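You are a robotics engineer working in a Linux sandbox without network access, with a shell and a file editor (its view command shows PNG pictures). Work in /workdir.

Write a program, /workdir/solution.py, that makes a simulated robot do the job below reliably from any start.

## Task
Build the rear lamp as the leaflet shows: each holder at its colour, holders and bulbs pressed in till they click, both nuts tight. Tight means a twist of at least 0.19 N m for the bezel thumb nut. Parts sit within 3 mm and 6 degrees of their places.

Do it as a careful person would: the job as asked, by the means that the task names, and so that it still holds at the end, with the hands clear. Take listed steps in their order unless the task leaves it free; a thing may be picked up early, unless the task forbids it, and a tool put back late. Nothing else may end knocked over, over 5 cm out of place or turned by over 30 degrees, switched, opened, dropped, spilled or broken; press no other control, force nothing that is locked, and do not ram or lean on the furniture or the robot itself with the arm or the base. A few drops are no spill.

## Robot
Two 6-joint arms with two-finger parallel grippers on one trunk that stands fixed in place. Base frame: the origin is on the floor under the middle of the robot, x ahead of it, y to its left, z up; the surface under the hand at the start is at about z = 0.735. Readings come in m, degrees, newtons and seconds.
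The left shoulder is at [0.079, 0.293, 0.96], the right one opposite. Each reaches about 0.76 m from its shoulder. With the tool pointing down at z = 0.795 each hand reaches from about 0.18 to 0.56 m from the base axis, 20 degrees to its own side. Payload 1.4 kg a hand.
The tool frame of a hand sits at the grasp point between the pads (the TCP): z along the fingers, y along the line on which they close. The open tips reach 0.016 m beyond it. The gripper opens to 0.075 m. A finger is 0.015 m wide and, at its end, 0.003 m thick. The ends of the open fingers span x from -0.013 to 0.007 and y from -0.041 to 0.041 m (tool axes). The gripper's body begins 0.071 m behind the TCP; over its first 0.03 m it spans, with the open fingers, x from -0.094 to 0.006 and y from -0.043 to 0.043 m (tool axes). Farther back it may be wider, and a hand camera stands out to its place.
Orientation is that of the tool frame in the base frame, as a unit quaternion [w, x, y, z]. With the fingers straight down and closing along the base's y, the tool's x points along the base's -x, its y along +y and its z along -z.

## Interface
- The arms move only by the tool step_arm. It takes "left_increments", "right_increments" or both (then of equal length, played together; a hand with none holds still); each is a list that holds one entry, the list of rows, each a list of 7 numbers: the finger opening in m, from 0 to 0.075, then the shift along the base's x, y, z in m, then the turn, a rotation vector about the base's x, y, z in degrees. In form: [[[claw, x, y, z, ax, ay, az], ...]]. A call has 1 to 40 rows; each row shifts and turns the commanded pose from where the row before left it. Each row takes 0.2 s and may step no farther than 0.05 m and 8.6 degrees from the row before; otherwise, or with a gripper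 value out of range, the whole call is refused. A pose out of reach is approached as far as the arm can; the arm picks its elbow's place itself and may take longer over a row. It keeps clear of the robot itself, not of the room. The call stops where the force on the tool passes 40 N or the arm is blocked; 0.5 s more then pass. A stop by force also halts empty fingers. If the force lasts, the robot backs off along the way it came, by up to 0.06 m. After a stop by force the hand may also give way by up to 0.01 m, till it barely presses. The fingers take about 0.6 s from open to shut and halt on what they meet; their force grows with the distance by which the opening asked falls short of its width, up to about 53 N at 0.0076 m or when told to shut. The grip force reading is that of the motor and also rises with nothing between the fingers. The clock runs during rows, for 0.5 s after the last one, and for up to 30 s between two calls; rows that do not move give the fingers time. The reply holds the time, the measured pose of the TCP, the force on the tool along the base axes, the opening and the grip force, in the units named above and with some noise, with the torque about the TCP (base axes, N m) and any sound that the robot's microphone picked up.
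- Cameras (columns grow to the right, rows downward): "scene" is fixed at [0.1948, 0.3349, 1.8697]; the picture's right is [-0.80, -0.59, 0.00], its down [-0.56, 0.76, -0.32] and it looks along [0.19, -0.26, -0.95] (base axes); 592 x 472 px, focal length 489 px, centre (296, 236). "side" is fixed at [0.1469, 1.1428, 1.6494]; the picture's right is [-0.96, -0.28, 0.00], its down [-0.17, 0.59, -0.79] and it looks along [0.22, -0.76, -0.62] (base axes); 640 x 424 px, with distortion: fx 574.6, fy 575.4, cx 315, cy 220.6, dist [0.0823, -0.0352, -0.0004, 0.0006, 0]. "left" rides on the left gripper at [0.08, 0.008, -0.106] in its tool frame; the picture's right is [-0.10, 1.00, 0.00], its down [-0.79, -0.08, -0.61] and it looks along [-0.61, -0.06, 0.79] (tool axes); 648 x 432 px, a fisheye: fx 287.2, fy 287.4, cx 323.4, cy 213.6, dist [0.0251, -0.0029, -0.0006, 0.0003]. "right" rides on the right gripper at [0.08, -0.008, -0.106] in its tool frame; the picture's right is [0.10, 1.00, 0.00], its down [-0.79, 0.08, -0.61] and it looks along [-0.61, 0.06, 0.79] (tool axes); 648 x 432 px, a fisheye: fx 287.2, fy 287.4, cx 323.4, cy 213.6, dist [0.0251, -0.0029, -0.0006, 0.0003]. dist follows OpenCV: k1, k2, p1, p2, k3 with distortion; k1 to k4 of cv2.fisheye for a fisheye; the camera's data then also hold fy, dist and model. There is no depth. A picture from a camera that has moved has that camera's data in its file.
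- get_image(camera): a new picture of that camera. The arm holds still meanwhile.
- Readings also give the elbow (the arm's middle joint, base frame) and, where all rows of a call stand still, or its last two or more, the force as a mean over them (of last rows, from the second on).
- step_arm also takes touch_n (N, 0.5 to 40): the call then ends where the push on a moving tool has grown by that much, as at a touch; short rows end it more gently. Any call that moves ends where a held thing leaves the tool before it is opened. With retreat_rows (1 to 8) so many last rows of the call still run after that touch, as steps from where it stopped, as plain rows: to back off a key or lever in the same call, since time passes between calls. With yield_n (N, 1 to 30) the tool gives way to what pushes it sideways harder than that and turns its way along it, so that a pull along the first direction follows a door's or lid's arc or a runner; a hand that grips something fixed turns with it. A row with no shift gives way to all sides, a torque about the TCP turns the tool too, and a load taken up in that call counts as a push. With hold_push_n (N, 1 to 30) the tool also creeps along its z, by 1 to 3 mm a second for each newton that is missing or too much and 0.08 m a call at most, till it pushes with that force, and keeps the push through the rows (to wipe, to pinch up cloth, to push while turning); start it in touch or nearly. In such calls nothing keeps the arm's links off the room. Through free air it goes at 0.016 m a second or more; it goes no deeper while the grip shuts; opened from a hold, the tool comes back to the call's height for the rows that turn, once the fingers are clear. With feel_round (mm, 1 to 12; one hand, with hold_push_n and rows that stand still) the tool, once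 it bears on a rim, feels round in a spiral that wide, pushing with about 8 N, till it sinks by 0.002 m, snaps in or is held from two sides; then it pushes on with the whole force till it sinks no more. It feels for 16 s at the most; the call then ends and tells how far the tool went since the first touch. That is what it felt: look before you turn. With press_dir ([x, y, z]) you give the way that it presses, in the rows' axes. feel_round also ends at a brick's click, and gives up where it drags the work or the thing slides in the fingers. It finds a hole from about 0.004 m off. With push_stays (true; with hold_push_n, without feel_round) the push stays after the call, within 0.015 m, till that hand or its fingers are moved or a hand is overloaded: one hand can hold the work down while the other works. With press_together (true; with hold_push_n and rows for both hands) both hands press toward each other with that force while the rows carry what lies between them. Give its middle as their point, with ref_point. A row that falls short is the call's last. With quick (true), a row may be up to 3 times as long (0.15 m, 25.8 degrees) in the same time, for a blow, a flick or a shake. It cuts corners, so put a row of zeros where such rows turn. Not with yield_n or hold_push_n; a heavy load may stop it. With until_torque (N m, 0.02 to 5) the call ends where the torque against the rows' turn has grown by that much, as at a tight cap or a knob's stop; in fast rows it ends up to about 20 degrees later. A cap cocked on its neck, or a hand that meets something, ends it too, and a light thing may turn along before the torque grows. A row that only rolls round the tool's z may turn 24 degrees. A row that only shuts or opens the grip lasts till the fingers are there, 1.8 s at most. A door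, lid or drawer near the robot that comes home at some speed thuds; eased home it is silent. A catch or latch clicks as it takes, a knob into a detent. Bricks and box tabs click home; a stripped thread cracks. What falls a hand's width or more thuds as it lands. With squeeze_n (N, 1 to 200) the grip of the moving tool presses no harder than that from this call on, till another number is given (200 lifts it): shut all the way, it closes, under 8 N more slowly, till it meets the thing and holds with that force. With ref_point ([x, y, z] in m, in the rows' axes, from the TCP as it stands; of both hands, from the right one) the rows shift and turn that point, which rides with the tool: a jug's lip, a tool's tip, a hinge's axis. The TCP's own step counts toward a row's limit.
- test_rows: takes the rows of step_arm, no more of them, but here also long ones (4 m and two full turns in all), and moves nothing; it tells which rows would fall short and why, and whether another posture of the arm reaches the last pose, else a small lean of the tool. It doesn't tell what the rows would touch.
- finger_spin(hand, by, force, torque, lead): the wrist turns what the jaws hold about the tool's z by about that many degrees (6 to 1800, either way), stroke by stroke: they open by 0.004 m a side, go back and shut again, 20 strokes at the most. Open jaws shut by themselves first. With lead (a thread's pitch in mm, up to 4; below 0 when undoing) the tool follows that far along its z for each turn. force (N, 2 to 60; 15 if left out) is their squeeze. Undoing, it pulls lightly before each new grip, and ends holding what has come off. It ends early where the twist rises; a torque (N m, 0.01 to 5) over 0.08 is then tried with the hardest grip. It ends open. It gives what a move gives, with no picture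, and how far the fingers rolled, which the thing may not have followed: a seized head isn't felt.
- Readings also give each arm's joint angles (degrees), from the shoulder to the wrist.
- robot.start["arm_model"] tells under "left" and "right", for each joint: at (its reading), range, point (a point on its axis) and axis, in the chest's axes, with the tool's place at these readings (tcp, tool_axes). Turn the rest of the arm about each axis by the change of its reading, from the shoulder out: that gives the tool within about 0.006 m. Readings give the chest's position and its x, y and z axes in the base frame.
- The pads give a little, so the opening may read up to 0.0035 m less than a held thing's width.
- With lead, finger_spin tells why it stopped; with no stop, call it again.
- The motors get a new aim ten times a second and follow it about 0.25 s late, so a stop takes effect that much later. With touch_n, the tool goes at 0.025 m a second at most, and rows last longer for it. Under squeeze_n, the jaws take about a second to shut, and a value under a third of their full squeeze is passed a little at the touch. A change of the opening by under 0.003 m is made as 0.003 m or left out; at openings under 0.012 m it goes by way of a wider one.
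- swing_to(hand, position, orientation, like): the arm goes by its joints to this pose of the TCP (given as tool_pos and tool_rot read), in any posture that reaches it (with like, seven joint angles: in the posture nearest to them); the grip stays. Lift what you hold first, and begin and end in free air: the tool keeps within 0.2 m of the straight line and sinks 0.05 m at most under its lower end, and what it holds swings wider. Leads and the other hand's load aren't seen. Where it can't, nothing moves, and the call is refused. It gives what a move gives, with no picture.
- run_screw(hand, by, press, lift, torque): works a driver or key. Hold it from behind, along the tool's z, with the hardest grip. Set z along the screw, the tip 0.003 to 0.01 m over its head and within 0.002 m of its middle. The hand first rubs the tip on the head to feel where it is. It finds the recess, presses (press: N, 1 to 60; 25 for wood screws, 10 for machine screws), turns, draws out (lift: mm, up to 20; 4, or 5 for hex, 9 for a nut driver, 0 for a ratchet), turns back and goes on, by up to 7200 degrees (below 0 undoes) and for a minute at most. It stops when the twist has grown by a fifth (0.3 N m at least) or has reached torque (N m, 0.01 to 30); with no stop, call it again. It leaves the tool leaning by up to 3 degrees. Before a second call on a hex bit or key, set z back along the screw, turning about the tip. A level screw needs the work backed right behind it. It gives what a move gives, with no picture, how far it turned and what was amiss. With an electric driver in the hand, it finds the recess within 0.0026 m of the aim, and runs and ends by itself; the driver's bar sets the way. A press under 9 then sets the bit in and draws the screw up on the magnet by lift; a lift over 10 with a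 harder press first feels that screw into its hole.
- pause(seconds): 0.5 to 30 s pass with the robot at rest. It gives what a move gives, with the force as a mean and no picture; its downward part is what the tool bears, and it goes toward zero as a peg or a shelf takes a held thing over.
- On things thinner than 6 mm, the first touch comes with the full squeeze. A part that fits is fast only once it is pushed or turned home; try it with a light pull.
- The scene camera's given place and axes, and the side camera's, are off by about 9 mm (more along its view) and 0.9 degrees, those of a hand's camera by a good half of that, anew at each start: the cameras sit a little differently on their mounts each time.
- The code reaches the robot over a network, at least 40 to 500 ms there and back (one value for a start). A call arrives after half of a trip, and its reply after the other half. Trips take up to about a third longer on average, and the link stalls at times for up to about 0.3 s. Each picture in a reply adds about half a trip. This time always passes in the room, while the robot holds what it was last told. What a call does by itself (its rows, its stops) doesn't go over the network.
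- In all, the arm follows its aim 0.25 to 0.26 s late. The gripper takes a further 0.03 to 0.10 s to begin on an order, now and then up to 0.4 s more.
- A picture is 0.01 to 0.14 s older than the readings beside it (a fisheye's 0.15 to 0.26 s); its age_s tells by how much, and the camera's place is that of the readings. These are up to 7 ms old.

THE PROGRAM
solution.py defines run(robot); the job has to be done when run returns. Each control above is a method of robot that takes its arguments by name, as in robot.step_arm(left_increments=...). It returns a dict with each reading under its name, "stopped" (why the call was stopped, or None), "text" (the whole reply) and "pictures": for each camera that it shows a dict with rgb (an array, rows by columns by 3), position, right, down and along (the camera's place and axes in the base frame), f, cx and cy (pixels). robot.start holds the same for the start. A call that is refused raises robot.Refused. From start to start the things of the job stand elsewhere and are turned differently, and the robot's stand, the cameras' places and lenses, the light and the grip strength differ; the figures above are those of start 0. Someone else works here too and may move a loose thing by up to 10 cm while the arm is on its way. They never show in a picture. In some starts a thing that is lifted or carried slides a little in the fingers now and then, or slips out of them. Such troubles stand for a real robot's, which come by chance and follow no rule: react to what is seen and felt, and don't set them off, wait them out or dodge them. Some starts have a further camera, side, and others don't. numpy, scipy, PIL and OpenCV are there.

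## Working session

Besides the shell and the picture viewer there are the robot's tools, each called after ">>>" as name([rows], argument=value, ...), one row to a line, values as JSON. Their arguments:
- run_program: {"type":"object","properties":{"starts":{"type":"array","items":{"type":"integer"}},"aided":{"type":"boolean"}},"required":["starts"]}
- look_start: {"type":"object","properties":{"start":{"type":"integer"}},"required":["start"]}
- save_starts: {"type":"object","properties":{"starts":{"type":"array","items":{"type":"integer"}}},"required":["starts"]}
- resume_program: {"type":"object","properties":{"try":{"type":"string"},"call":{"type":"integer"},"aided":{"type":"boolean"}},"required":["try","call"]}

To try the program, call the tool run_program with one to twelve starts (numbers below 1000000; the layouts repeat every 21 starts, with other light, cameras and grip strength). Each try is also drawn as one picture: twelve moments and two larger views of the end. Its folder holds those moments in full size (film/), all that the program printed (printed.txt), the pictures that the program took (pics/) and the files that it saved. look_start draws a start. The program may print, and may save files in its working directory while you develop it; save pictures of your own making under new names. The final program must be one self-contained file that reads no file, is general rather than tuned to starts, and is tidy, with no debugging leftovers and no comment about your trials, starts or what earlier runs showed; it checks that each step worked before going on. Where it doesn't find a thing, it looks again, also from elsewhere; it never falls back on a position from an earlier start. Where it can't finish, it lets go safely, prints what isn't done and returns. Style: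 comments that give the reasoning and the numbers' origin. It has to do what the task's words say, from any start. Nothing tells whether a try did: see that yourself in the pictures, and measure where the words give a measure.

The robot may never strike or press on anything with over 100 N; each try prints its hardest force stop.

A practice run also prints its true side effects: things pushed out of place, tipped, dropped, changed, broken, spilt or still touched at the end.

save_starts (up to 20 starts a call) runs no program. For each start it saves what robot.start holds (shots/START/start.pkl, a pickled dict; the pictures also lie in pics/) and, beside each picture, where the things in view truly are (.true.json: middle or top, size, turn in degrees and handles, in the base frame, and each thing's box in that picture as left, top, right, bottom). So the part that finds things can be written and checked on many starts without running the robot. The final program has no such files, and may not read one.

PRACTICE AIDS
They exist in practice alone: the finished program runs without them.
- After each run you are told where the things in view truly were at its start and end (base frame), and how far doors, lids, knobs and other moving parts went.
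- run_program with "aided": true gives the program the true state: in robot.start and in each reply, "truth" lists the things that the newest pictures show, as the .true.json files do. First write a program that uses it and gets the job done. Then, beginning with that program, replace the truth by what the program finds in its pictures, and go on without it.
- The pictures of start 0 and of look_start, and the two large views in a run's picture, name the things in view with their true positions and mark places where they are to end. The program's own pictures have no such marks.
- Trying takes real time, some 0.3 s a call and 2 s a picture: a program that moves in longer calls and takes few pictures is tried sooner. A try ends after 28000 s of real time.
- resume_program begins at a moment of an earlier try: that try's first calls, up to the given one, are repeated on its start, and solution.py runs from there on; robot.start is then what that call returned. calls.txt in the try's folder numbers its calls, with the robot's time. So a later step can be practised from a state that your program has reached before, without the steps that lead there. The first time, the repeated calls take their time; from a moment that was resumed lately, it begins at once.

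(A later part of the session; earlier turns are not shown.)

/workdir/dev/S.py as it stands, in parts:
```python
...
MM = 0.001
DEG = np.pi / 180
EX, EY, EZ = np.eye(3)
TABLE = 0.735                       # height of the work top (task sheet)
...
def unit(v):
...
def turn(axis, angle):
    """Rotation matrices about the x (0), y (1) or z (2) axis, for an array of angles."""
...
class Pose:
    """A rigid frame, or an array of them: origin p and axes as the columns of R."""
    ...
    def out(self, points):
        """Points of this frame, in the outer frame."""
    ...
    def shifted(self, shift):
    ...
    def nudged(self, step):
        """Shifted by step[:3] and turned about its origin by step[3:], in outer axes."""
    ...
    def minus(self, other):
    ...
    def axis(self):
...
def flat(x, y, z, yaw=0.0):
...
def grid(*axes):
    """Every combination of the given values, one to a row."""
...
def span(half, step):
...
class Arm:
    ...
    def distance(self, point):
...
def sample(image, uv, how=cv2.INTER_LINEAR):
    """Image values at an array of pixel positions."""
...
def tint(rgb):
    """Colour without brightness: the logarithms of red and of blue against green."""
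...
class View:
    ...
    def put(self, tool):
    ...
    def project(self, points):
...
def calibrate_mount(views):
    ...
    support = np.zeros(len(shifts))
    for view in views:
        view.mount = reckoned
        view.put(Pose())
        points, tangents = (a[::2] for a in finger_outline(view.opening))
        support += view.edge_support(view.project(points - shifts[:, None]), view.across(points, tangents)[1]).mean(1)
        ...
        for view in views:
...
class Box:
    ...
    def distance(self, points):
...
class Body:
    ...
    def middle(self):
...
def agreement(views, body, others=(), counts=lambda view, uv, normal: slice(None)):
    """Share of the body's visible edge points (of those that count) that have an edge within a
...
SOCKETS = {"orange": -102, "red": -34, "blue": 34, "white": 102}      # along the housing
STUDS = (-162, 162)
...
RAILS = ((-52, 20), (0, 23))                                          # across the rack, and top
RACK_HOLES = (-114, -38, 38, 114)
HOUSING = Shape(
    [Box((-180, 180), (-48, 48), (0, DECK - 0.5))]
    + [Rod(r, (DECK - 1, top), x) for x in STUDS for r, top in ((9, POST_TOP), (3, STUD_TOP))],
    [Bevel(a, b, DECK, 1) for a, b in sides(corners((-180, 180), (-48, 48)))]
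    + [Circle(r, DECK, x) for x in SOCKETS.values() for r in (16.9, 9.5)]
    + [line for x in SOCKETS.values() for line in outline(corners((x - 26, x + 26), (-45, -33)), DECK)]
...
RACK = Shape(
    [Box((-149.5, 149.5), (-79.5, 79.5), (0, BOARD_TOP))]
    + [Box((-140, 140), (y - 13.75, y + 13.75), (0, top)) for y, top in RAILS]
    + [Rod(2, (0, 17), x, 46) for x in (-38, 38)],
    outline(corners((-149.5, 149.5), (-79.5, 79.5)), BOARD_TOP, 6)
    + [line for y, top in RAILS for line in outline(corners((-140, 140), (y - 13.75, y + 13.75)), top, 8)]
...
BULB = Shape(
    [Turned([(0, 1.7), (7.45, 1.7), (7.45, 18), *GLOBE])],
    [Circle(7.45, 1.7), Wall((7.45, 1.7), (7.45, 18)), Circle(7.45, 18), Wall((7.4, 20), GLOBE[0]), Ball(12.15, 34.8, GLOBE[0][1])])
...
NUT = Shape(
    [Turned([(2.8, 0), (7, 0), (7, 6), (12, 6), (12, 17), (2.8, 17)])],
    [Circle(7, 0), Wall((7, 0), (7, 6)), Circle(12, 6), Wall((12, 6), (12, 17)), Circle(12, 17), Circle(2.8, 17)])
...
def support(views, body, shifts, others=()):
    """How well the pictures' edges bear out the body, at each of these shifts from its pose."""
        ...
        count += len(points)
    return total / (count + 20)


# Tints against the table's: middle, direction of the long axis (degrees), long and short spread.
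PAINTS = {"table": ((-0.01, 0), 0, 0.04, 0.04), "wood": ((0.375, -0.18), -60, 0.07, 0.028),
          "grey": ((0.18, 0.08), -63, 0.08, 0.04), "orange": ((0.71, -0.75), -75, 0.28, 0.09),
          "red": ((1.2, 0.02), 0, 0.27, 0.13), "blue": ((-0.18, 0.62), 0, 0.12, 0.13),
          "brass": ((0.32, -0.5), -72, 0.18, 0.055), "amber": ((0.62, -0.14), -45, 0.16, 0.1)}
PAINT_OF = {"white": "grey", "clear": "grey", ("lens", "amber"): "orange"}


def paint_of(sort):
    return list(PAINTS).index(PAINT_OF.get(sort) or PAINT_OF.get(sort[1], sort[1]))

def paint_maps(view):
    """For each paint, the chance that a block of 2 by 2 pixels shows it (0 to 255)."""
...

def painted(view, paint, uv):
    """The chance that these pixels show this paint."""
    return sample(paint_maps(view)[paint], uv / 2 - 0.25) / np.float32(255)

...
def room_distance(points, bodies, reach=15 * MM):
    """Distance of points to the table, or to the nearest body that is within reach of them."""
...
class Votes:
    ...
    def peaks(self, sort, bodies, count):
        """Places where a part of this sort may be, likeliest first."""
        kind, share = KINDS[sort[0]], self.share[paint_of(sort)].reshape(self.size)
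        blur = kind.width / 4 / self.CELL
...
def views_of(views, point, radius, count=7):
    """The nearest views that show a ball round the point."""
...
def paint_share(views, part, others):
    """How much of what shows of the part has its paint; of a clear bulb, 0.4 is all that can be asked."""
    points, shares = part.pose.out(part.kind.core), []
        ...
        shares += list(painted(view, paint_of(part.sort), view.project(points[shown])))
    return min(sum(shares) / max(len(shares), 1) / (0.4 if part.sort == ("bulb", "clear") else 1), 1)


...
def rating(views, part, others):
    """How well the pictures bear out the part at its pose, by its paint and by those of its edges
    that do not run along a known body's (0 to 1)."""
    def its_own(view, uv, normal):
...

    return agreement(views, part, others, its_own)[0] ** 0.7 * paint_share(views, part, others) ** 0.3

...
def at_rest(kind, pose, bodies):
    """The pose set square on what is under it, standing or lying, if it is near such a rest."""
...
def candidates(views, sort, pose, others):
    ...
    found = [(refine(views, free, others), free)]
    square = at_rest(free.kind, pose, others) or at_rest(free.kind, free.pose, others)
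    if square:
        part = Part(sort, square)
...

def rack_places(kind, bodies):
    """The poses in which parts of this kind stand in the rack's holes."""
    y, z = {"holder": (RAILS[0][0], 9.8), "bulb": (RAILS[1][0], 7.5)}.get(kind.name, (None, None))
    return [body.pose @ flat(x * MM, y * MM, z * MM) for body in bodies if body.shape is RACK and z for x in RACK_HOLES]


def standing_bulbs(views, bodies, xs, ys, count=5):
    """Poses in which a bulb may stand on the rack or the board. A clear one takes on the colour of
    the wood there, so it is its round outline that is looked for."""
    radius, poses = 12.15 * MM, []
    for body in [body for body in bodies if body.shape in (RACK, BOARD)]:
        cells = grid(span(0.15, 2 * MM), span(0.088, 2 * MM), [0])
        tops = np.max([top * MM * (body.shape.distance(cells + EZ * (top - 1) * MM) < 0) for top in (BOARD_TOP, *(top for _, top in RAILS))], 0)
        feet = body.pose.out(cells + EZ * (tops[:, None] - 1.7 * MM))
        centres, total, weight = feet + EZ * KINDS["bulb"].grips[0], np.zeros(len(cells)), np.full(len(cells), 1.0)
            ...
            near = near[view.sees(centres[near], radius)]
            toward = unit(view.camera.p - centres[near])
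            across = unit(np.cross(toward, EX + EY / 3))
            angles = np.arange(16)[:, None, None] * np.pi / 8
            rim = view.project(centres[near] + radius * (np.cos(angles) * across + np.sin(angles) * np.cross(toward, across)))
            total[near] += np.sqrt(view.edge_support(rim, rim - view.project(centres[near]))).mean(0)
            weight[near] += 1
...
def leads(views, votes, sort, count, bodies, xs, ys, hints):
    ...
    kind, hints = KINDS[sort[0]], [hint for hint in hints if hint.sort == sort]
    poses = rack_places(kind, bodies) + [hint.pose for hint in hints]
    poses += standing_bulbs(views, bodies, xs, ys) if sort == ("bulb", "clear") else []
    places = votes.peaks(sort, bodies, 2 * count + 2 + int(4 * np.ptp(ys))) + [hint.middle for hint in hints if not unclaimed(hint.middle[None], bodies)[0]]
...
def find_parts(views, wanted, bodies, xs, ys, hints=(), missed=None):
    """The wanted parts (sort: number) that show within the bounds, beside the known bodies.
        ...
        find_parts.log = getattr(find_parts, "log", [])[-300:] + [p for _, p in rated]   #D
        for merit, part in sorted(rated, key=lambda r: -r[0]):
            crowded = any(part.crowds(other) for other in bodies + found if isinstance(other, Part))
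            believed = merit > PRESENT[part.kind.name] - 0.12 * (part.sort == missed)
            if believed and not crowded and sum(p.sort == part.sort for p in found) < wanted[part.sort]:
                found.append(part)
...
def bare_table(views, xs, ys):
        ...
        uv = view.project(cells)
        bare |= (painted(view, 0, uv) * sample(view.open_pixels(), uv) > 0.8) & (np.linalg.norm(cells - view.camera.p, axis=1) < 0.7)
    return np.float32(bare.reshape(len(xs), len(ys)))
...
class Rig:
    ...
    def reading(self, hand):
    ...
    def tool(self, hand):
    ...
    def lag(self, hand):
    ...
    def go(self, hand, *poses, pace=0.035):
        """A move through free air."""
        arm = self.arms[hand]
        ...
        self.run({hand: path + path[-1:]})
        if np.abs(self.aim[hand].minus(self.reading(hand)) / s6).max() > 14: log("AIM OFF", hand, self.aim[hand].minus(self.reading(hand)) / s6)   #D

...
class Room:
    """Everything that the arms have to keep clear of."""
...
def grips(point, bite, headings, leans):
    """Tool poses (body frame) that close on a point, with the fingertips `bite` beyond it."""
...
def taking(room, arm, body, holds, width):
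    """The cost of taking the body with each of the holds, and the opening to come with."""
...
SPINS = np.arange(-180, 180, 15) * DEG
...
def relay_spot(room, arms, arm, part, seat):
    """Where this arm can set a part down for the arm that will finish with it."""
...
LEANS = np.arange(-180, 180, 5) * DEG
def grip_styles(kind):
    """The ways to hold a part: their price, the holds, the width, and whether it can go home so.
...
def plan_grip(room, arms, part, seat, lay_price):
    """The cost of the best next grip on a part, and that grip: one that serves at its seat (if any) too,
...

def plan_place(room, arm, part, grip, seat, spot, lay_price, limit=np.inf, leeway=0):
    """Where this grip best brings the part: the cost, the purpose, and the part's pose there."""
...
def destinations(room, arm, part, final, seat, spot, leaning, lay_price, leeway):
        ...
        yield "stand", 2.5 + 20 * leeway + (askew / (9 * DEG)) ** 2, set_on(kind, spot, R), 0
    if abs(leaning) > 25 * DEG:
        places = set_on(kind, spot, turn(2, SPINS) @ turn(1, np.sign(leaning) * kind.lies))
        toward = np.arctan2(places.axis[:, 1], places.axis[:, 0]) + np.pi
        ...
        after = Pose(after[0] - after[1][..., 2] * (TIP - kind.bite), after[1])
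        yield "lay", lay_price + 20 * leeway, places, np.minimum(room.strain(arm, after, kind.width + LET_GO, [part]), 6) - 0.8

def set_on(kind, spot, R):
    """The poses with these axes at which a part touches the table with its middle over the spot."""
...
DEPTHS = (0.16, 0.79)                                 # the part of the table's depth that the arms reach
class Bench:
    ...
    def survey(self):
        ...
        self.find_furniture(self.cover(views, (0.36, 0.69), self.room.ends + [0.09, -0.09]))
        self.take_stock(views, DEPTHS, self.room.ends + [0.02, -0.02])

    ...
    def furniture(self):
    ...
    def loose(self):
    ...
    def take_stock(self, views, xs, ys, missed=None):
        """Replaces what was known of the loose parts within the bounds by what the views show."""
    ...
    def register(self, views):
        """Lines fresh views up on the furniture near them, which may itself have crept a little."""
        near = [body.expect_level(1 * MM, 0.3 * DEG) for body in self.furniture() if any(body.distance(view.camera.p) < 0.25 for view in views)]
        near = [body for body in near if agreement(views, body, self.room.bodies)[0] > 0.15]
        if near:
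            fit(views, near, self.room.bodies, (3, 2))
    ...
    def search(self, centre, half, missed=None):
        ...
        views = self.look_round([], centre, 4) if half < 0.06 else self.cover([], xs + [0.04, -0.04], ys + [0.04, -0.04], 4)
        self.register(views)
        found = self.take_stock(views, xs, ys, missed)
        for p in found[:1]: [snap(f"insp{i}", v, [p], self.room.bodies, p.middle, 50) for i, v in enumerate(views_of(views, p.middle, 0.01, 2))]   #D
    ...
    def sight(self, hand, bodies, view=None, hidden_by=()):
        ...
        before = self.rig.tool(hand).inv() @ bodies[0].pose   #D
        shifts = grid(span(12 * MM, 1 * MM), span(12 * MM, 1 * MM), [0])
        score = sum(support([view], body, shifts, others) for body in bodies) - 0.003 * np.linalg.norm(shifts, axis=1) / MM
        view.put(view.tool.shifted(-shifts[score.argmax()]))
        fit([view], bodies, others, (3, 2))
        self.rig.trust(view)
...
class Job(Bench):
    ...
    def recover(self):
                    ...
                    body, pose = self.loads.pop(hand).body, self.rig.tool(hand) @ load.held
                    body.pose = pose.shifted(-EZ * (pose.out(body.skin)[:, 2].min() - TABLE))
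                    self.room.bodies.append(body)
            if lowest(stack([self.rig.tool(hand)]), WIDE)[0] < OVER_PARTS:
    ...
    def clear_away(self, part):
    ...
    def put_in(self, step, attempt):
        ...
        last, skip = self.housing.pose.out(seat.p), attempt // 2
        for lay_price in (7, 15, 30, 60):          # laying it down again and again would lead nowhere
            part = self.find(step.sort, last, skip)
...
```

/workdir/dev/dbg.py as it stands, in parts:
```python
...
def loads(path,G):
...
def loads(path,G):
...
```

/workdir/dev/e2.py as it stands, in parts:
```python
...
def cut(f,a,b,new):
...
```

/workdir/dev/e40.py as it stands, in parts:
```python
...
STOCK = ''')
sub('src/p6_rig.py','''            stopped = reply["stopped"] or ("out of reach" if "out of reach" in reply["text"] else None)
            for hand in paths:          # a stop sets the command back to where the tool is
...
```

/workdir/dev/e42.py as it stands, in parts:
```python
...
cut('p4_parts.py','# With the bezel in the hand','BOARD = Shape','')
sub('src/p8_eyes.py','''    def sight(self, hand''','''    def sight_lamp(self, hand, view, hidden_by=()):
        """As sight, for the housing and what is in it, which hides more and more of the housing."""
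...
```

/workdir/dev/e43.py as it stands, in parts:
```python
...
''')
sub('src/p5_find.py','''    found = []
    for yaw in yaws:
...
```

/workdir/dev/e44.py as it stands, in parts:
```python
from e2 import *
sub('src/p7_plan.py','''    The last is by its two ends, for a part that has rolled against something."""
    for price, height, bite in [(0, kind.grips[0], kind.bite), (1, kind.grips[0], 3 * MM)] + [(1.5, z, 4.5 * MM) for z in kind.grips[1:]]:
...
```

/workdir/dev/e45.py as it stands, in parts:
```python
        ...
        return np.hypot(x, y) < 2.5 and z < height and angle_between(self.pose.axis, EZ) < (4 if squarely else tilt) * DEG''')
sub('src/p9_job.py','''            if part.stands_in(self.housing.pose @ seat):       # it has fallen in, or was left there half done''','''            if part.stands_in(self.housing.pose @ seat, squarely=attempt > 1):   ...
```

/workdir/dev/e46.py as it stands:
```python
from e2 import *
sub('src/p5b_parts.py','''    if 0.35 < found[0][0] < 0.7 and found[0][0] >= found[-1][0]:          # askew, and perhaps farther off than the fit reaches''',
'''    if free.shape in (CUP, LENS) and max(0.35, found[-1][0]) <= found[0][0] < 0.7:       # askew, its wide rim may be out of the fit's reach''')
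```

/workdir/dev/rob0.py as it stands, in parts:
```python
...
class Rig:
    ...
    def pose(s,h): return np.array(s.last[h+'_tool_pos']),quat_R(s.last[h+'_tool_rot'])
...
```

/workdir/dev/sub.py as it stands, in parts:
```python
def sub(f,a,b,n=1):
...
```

```bash
cd /workdir/dev; cat > e30.py <<'E'
from e2 import *
P='src/p5b_parts.py'
cut('p5b_parts.py','PAINT_OF =','def paint_maps','''PAINTS_OF = {"white": ["grey"], "clear": ["grey"], ("lens", "amber"): ["orange"], ("bulb", "amber"): ["amber", "grey"]}


def paint_of(sort):
    return [list(PAINTS).index(name) for name in PAINTS_OF.get(sort) or PAINTS_OF.get(sort[1], [sort[1]])]


''')
sub(P,'''    """The chance that these pixels show this paint."""
    return sample(paint_maps(view)[paint], uv / 2 - 0.25) / np.float32(255)''','''    """The chance that these pixels show one of these paints."""
    return sum(sample(paint_maps(view)[paint], uv / 2 - 0.25) / np.float32(255) for paint in paints)''')
sub(P,'def painted(view, paint, uv)','def painted(view, paints, uv)')
sub(P,'painted(view, 0, uv)','painted(view, [0], uv)')
sub(P,'self.share[paint_of(sort)].reshape','self.share[paint_of(sort)].sum(0).reshape')
sub(P,'of a clear bulb, 0.4 is all','of a glass bulb, 0.4 is all')
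sub(P,'''(0.4 if part.sort == ("bulb", "clear") else 1), 1)
''','''(0.4 if part.shape is BULB else 1), 1)


def circle_facing(eye, centres, radius):
    """16 points round each centre, on a circle that faces the eye."""
    toward = unit(eye - centres)
    across, angles = unit(np.cross(toward, EX + EY / 3)), np.arange(16)[:, None, None] * np.pi / 8
    return centres + radius * (np.cos(angles) * across + np.sin(angles) * np.cross(toward, across))


def glass_colour(views, bulb):
    """A globe shows half the redness of what is behind it, and its own: 0.1 if clear, over 0.35 if amber."""
    centre = bulb.pose.out(EZ * bulb.kind.grips[0])

    def redness(view, radii):
        rings = [circle_facing(view.camera.p, centre, radius * MM) for radius in radii]
        return np.median(tint(sample(view.rgb, view.project(np.array(rings))) / 255)[..., 0]) - view.arm.table_tint[0]

    own = np.median([redness(view, (4, 6, 8, 9, 10)) - redness(view, (14, 15, 16)) / 2 for view in views])
    bulb.own = own   #D
    return "amber" if own > 0.25 else "clear"
''')
sub(P,'''            toward = unit(view.camera.p - centres[near])
            across = unit(np.cross(toward, EX + EY / 3))
            angles = np.arange(16)[:, None, None] * np.pi / 8
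            rim = view.project(centres[near] + radius * (np.cos(angles) * across + np.sin(angles) * np.cross(toward, across)))
''','''            rim = view.project(circle_facing(view.camera.p, centres[near], radius))
''')
sub(P,'''    that do not run along a known body's (0 to 1)."""''','''    that do not run along a known body's (0 to 1). A few points of edge may match by chance."""''')
sub(P,'''    return agreement(views, part, others, its_own)[0] ** 0.7 * paint_share''','''    share, number = agreement(views, part, others, its_own)
    return (share * min(number / (20 * len(views)), 1)) ** 0.7 * paint_share''')
sub(P,'''    square = at_rest(free.kind, pose, others) or at_rest(free.kind, free.pose, others)
''','''    upended = free.pose @ Pose(EZ * 2 * free.kind.grips[0], turn(0, np.pi))
    square = at_rest(free.kind, pose, others) or at_rest(free.kind, free.pose, others) or at_rest(free.kind, upended, others)
''')
cut('p5b_parts.py','def rack_places','def standing_bulbs','''def rack_places(kind, bodies):
    """The poses in which parts of this kind stand in the rack's holes."""
    y, z = {"holder": (RAILS[0][0], 9.8), "bulb": (RAILS[1][0], 7.5)}.get(kind.name, (None, None))
    return [body.pose @ flat(x * MM, y * MM, z * MM) for body in bodies if body.shape is RACK and z for x in RACK_HOLES]


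def seats_under(part, bodies):
    """The poses in which a part that was last seen over the lamp would stand if it had fallen in."""
    seats = [body.pose @ flat(x * MM, 0, part.kind.seat + part.kind.stands) for body in bodies if body.shape is HOUSING
             for x in (STUDS if part.shape is NUT else SOCKETS.values())]
    return [seat for seat in seats if np.linalg.norm((seat.p - part.middle)[:2]) < 30 * MM]


''')
sub(P,'''[hint.pose for hint in hints]
''','''[pose for hint in hints for pose in [hint.pose, *seats_under(hint, bodies)]]
''')
sub(P,'''        for merit, part in sorted(rated, key=lambda r: -r[0]):
''','''        for merit, part in sorted(rated, key=lambda r: -r[0]):
            if part.shape is BULB and wanted["bulb", "amber"] > 0:
                part.sort = "bulb", glass_colour(views_of(views, part.middle, 12 * MM) or views, part)
''')
# eyes
P='src/p8_eyes.py'
sub(P,'''        shifts = grid(span(12 * MM, 1 * MM), span(12 * MM, 1 * MM), [0])
        score = sum(support([view], body, shifts, others) for body in bodies) - 0.003 * np.linalg.norm(shifts, axis=1) / MM
        view.put(view.tool.shifted(-shifts[score.argmax()]))
''','''        slide_onto(view, bodies, others)
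''')
sub(P,'''        near = [body for body in near if agreement(views, body, self.room.bodies)[0] > 0.15]
''','''        for view in views:
            slide_onto(view, [body for body in near if body.distance(view.camera.p) < 0.25], self.room.bodies, gain=0.25)
        near = [body for body in near if agreement(views, body, self.room.bodies)[0] > 0.15]
''')
sub(P,'''        self.take_stock(views, DEPTHS,''','''        self.register(views)
        self.take_stock(views, DEPTHS,''')
sub('src/p5_find.py','''    return total / (count + 20)
''','''    return total / (count + 20)


def slide_onto(view, bodies, others, gain=0):
    """Shifts a view to where it bears out the bodies best, if that is better by this much. In some
    postures the arm's model is off by more than a fit can take up."""
    shifts = grid(span(12 * MM, 1 * MM), span(12 * MM, 1 * MM), [0])
    score = sum(support([view], body, shifts, others) for body in bodies) - 0.003 * np.linalg.norm(shifts, axis=1) / MM
    if score.max() > score[len(shifts) // 2] + gain:
        if gain and np.linalg.norm(shifts[score.argmax()]) > 4 * MM: log("view slid", shifts[score.argmax()] / MM, score.max(), score[len(shifts) // 2])   #D
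        view.put(view.tool.shifted(-shifts[score.argmax()]))
''')
# rig
sub('src/p6_rig.py','''        """A move through free air."""''','''        """A move through free air. The commands are steps, whose sum may creep from the robot's own
        over hundreds of moves; on average it has to be where the free tool comes to rest."""''')
sub('src/p6_rig.py','''        if np.abs(self.aim[hand].minus(self.reading(hand)) / s6).max() > 14''','''        self.aim[hand] = self.aim[hand].nudged(-0.15 * self.lag(hand))
        if np.abs(self.aim[hand].minus(self.reading(hand)) / s6).max() > 8''')
# plan
P='src/p7_plan.py'
sub(P,'''    if abs(leaning) > 25 * DEG:
        places = set_on(kind, spot, turn(2, SPINS) @ turn(1, np.sign(leaning) * kind.lies))''','''    for askew in np.array([0, 6, 12] if abs(leaning) > 120 * DEG else [0]) * DEG if abs(leaning) > 25 * DEG else ():
        places = set_on(kind, spot, turn(2, SPINS) @ turn(1, np.sign(leaning) * (kind.lies + askew)))''')
sub(P,'''yield "lay", lay_price + 20 * leeway, places, np.minimum''','''yield "lay", lay_price + 20 * leeway + (askew / (9 * DEG)) ** 2, places, np.minimum''')
sub(P,'''def plan_place(''','''def teeters(part, furniture):
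    """Whether a part lies so near the edge of the rack or the board that a jolt may send it rolling."""
    below = np.r_[part.middle[:2], TABLE + 5 * MM] + np.outer([-6 * MM, 6 * MM], unit(np.cross(part.pose.axis, EZ)))
    return abs(part.pose.axis[2]) < 0.1 and any(np.sum(body.distance(below) < 0) == 1 for body in furniture)


def plan_place(''')
P='src/p9_job.py'
sub(P,'''        for lay_price in (7, 15, 30, 60): ''','''        for part in [part for part in self.loose() if teeters(part, self.furniture()) and part.sort != step.sort and not attempt]:
            self.clear_away(part)
        for lay_price in (7, 15, 30, 60): ''')
sub(P,'''                    body.pose = pose.shifted(-EZ * (pose.out(body.skin)[:, 2].min() - TABLE))
''','''                    drops = np.outer(np.arange(0, 0.4, 2 * MM), -EZ)
                    body.pose = pose.shifted(drops[np.argmax(room_distance(pose.out(body.skin) + drops[:, None], self.room.bodies).min(1) < -1 * MM)])
''')
E
python3 e30.py; python3 build.py; grep -n "^def unit" -A4 S.py
cat > b6.py <<'E'
import S,dbg,sys,pickle,time
from S import *
S.log=print
job=dbg.loads('/workdir/runs/035_start229/ck/1373.pkl',vars(S))
room=job.room;room.shunned=[];arms=list(job.arms.values());arm=arms[1]
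part=[p for p in job.loose() if p.sort[0]=='nut'][0]
seat=job.housing.pose@flat(.162,0,part.kind.seat)
t=time.time();c,g=plan_grip(room,arms,part,seat,7);print(c,time.time()-t)
for price,holds,width,final in grip_styles(part.kind):
    cost,op=taking(room,arm,part,holds,width);cost=cost.reshape(-1,len(LEANS))
    print(price,[(round(l/DEG),round(float(c),1)) for l,c in zip(LEANS,cost.min(0)) if np.isfinite(c)])
if g:
    c,pur,pl=plan_place(room,arm,part,g,seat,relay_spot(room,arms,arm,part,seat),7);print(c,pur,pl.p,np.arccos(pl.axis[2])/DEG,np.arccos(-(pl@g.hold).axis[2])/DEG)
job=dbg.loads('/workdir/runs/035_start224/ck/198.pkl',vars(S));print([str(p) for p in job.loose() if teeters(p,job.furniture())])
E
python3 b6.py
```

```text
36:def unit(v):
37-    v = np.asarray(v, float)
38-    return v / (np.linalg.norm(v, axis=-1, keepdims=True) + 1e-12)
39-
40-
grip brass nut right cost 22.468552315243166 tilt 30.214260253410984 width 24.000003933906555 opening 35.00000393390655
22.468552315243166 0.3988776206970215
0 [(160, 12.2)]
1 [(-155, 6.3), (-150, 7.8), (150, 7.2), (155, 8.0), (160, 7.7)]
1.5 []
20 []
14.274300247208018 lay [ 0.34 -0.44  0.75] 102.0 48.0
['white holder']
```

```bash
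cd /workdir/dev; cat > b7.py <<'E'
import S,dbg,sys,time
from S import *
S.log=lambda *a:print('   ',*a)
np.set_printoptions(precision=2,suppress=True)
for f in sys.argv[1:]:
    a=dbg.loads('/workdir/runs/'+f.replace('/','/stock/')+'.pkl',vars(S));views,wanted,bodies=a[:3]
    j=Bench.__new__(Bench);j.room=Room(bodies);j.housing=[b for b in bodies if b.shape is HOUSING][0];t=time.time();j.register(views);t1=time.time()
    F=find_parts(*a);print(f,'%.0f %.0f'%(t1-t,time.time()-t1),len(F),[(str(p),(p.middle*1000).round(),round(np.arccos(p.pose.axis[2])/DEG),round(float(p.merit),2),round(float(getattr(p,'own',-1)),2)) for p in F if len(F)<6 or p.sort[0] in('bulb','nut')],flush=True)
E
(python3 b7.py 035_start225/{928,660,632} 035_start226/{1535,1685,1951,1959,2248,2315,145} > ../tmp/o1 2>&1 & python3 b7.py 035_start227/163 035_start225/153 > ../tmp/o2 2>&1; wait); cat ../tmp/o1 ../tmp/o2
```

```text
035_start225/928 0 2 1 [('amber bulb', array([ 341., -436.,  746.]), 81, 0.77, 0.38)]
035_start225/660 0 1 1 [('amber bulb', array([ 341., -436.,  746.]), 81, 0.77, 0.39)]
035_start225/632 0 2 1 [('amber bulb', array([ 514., -304.,  755.]), 81, 0.66, 0.35)]
    view slid [7. 1. 0.] 0.7224715404704 0.17797300413057401
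    view slid [6. 2. 0.] 0.7139171178451956 0.16468129412133867
035_start226/1535 0 2 1 [('amber bulb', array([ 552., -348.,  754.]), 81, 0.81, 0.39)]
    view slid [8. 1. 0.] 0.6978867612826661 0.12235968102712999
    view slid [5. 1. 0.] 0.6833736250667649 0.22820428535763154
035_start226/1685 0 3 1 [('clear bulb', array([ 552., -412.,  754.]), 81, 0.81, -1.0)]
035_start226/1951 1 8 1 [('clear bulb', array([ 300., -104.,  782.]), 0, 0.75, -1.0)]
035_start226/1959 0 3 1 [('clear bulb', array([ 299., -103.,  786.]), 1, 0.71, -1.0)]
035_start226/2248 0 4 1 [('clear bulb', array([ 300., -104.,  786.]), 1, 0.75, -1.0)]
035_start226/2315 1 2 0 []
    view slid [6. 1. 0.] 0.6697891297596643 0.26058644985933915
    view slid [9. 1. 0.] 1.1535821967759312 0.5665162467375034
    view slid [ 4. -1.  0.] 0.6557356691882438 0.31462442567491944
    view slid [-5. -2.  0.] 0.44990111738143934 0.0975163459777832
    view slid [-3. -4.  0.] 0.6138832291312839 0.20988920460576596
    view slid [ 6. -4.  0.] 0.5239745262095208 0.18168628692626954
035_start226/145 4 74 18 [('brass nut', array([ 592., -299.,  752.]), 0, 0.9, -1.0), ('brass nut', array([ 608., -445.,  743.]), 7, 0.78, -1.0), ('amber bulb', array([ 549., -349.,  754.]), 81, 0.91, 0.42), ('clear bulb', array([ 551., -488.,  754.]), 81, 0.82, 0.13), ('clear bulb', array([ 548., -414.,  754.]), 81, 0.75, 0.12), ('clear bulb', array([ 492., -277.,  766.]), 0, 0.66, 0.11)]
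035_start227/163 6 78 18 [('brass nut', array([ 663., -214.,  743.]), 0, 0.97, -1.0), ('brass nut', array([ 591., -314.,  752.]), 0, 0.82, -1.0), ('amber bulb', array([ 575., -245.,  755.]), 81, 0.93, 0.47), ('clear bulb', array([ 538., -329.,  767.]), 0, 0.78, 0.12), ('clear bulb', array([ 535., -178.,  767.]), 0, 0.75, 0.13), ('clear bulb', array([ 508., -452.,  749.]), 101, 0.72, 0.12)]
035_start225/153 5 68 18 [('brass nut', array([ 691., -349.,  743.]), 0, 0.89, -1.0), ('brass nut', array([ 536., -391.,  752.]), 0, 0.78, -1.0), ('amber bulb', array([ 517., -305.,  755.]), 81, 0.72, 0.39), ('clear bulb', array([ 485., -239.,  767.]), 0, 0.71, 0.15), ('clear bulb', array([ 458., -426.,  767.]), 0, 0.65, 0.14), ('clear bulb', array([ 516., -475.,  755.]), 81, 0.62, 0.11)]
```

```bash
cd /workdir && ls tmp/short tmp/resume 2>&1; python3 dev/build.py dev && wc -l solution.py && cat dev/build.py && cat dev/L.sh dev/R.sh
```

```text
ls: cannot access 'tmp/short': No such file or directory
ls: cannot access 'tmp/resume': No such file or directory
2731 solution.py
"""build.py -> dev/S.py (with #D lines);  build.py dev -> also solution.py with the #D lines;  build.py final -> solution.py without"""
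import glob,sys,re
def source(): return ''.join(open(f).read() for f in sorted(glob.glob('/workdir/src/p*.py')))
if __name__=='__main__':
    s=source();open('/workdir/dev/S.py','w').write(s)
    if sys.argv[1:]==['dev']: open('/workdir/solution.py','w').write(s.rstrip()+'\n')
    if sys.argv[1:]==['final']: open('/workdir/solution.py','w').write(re.sub(r'\n{4,}','\n\n\n',''.join(l for l in s.splitlines(True) if not l.rstrip().endswith('#D'))).rstrip()+'\n')
#!/bin/bash
grep -E "checkpoint|TROUBLE|   at |SEAT|purpose|plate|across|web|SLID$|>>|tighten|stir|AIM|MOVED|FINISH|grip (left|right)" /workdir/runs/$1*/out.txt | grep -v "heard: snap$" | cut -c1-${2:-170}
#!/bin/bash
# R.sh run from to [width]
awk -v a=$2 -v b=$3 '{n=substr($1,2)+0; if(n>=a&&n<=b)print}' /workdir/runs/$1*/out.txt | sed -e 's/  */ /g' | cut -c1-${4:-190}
```

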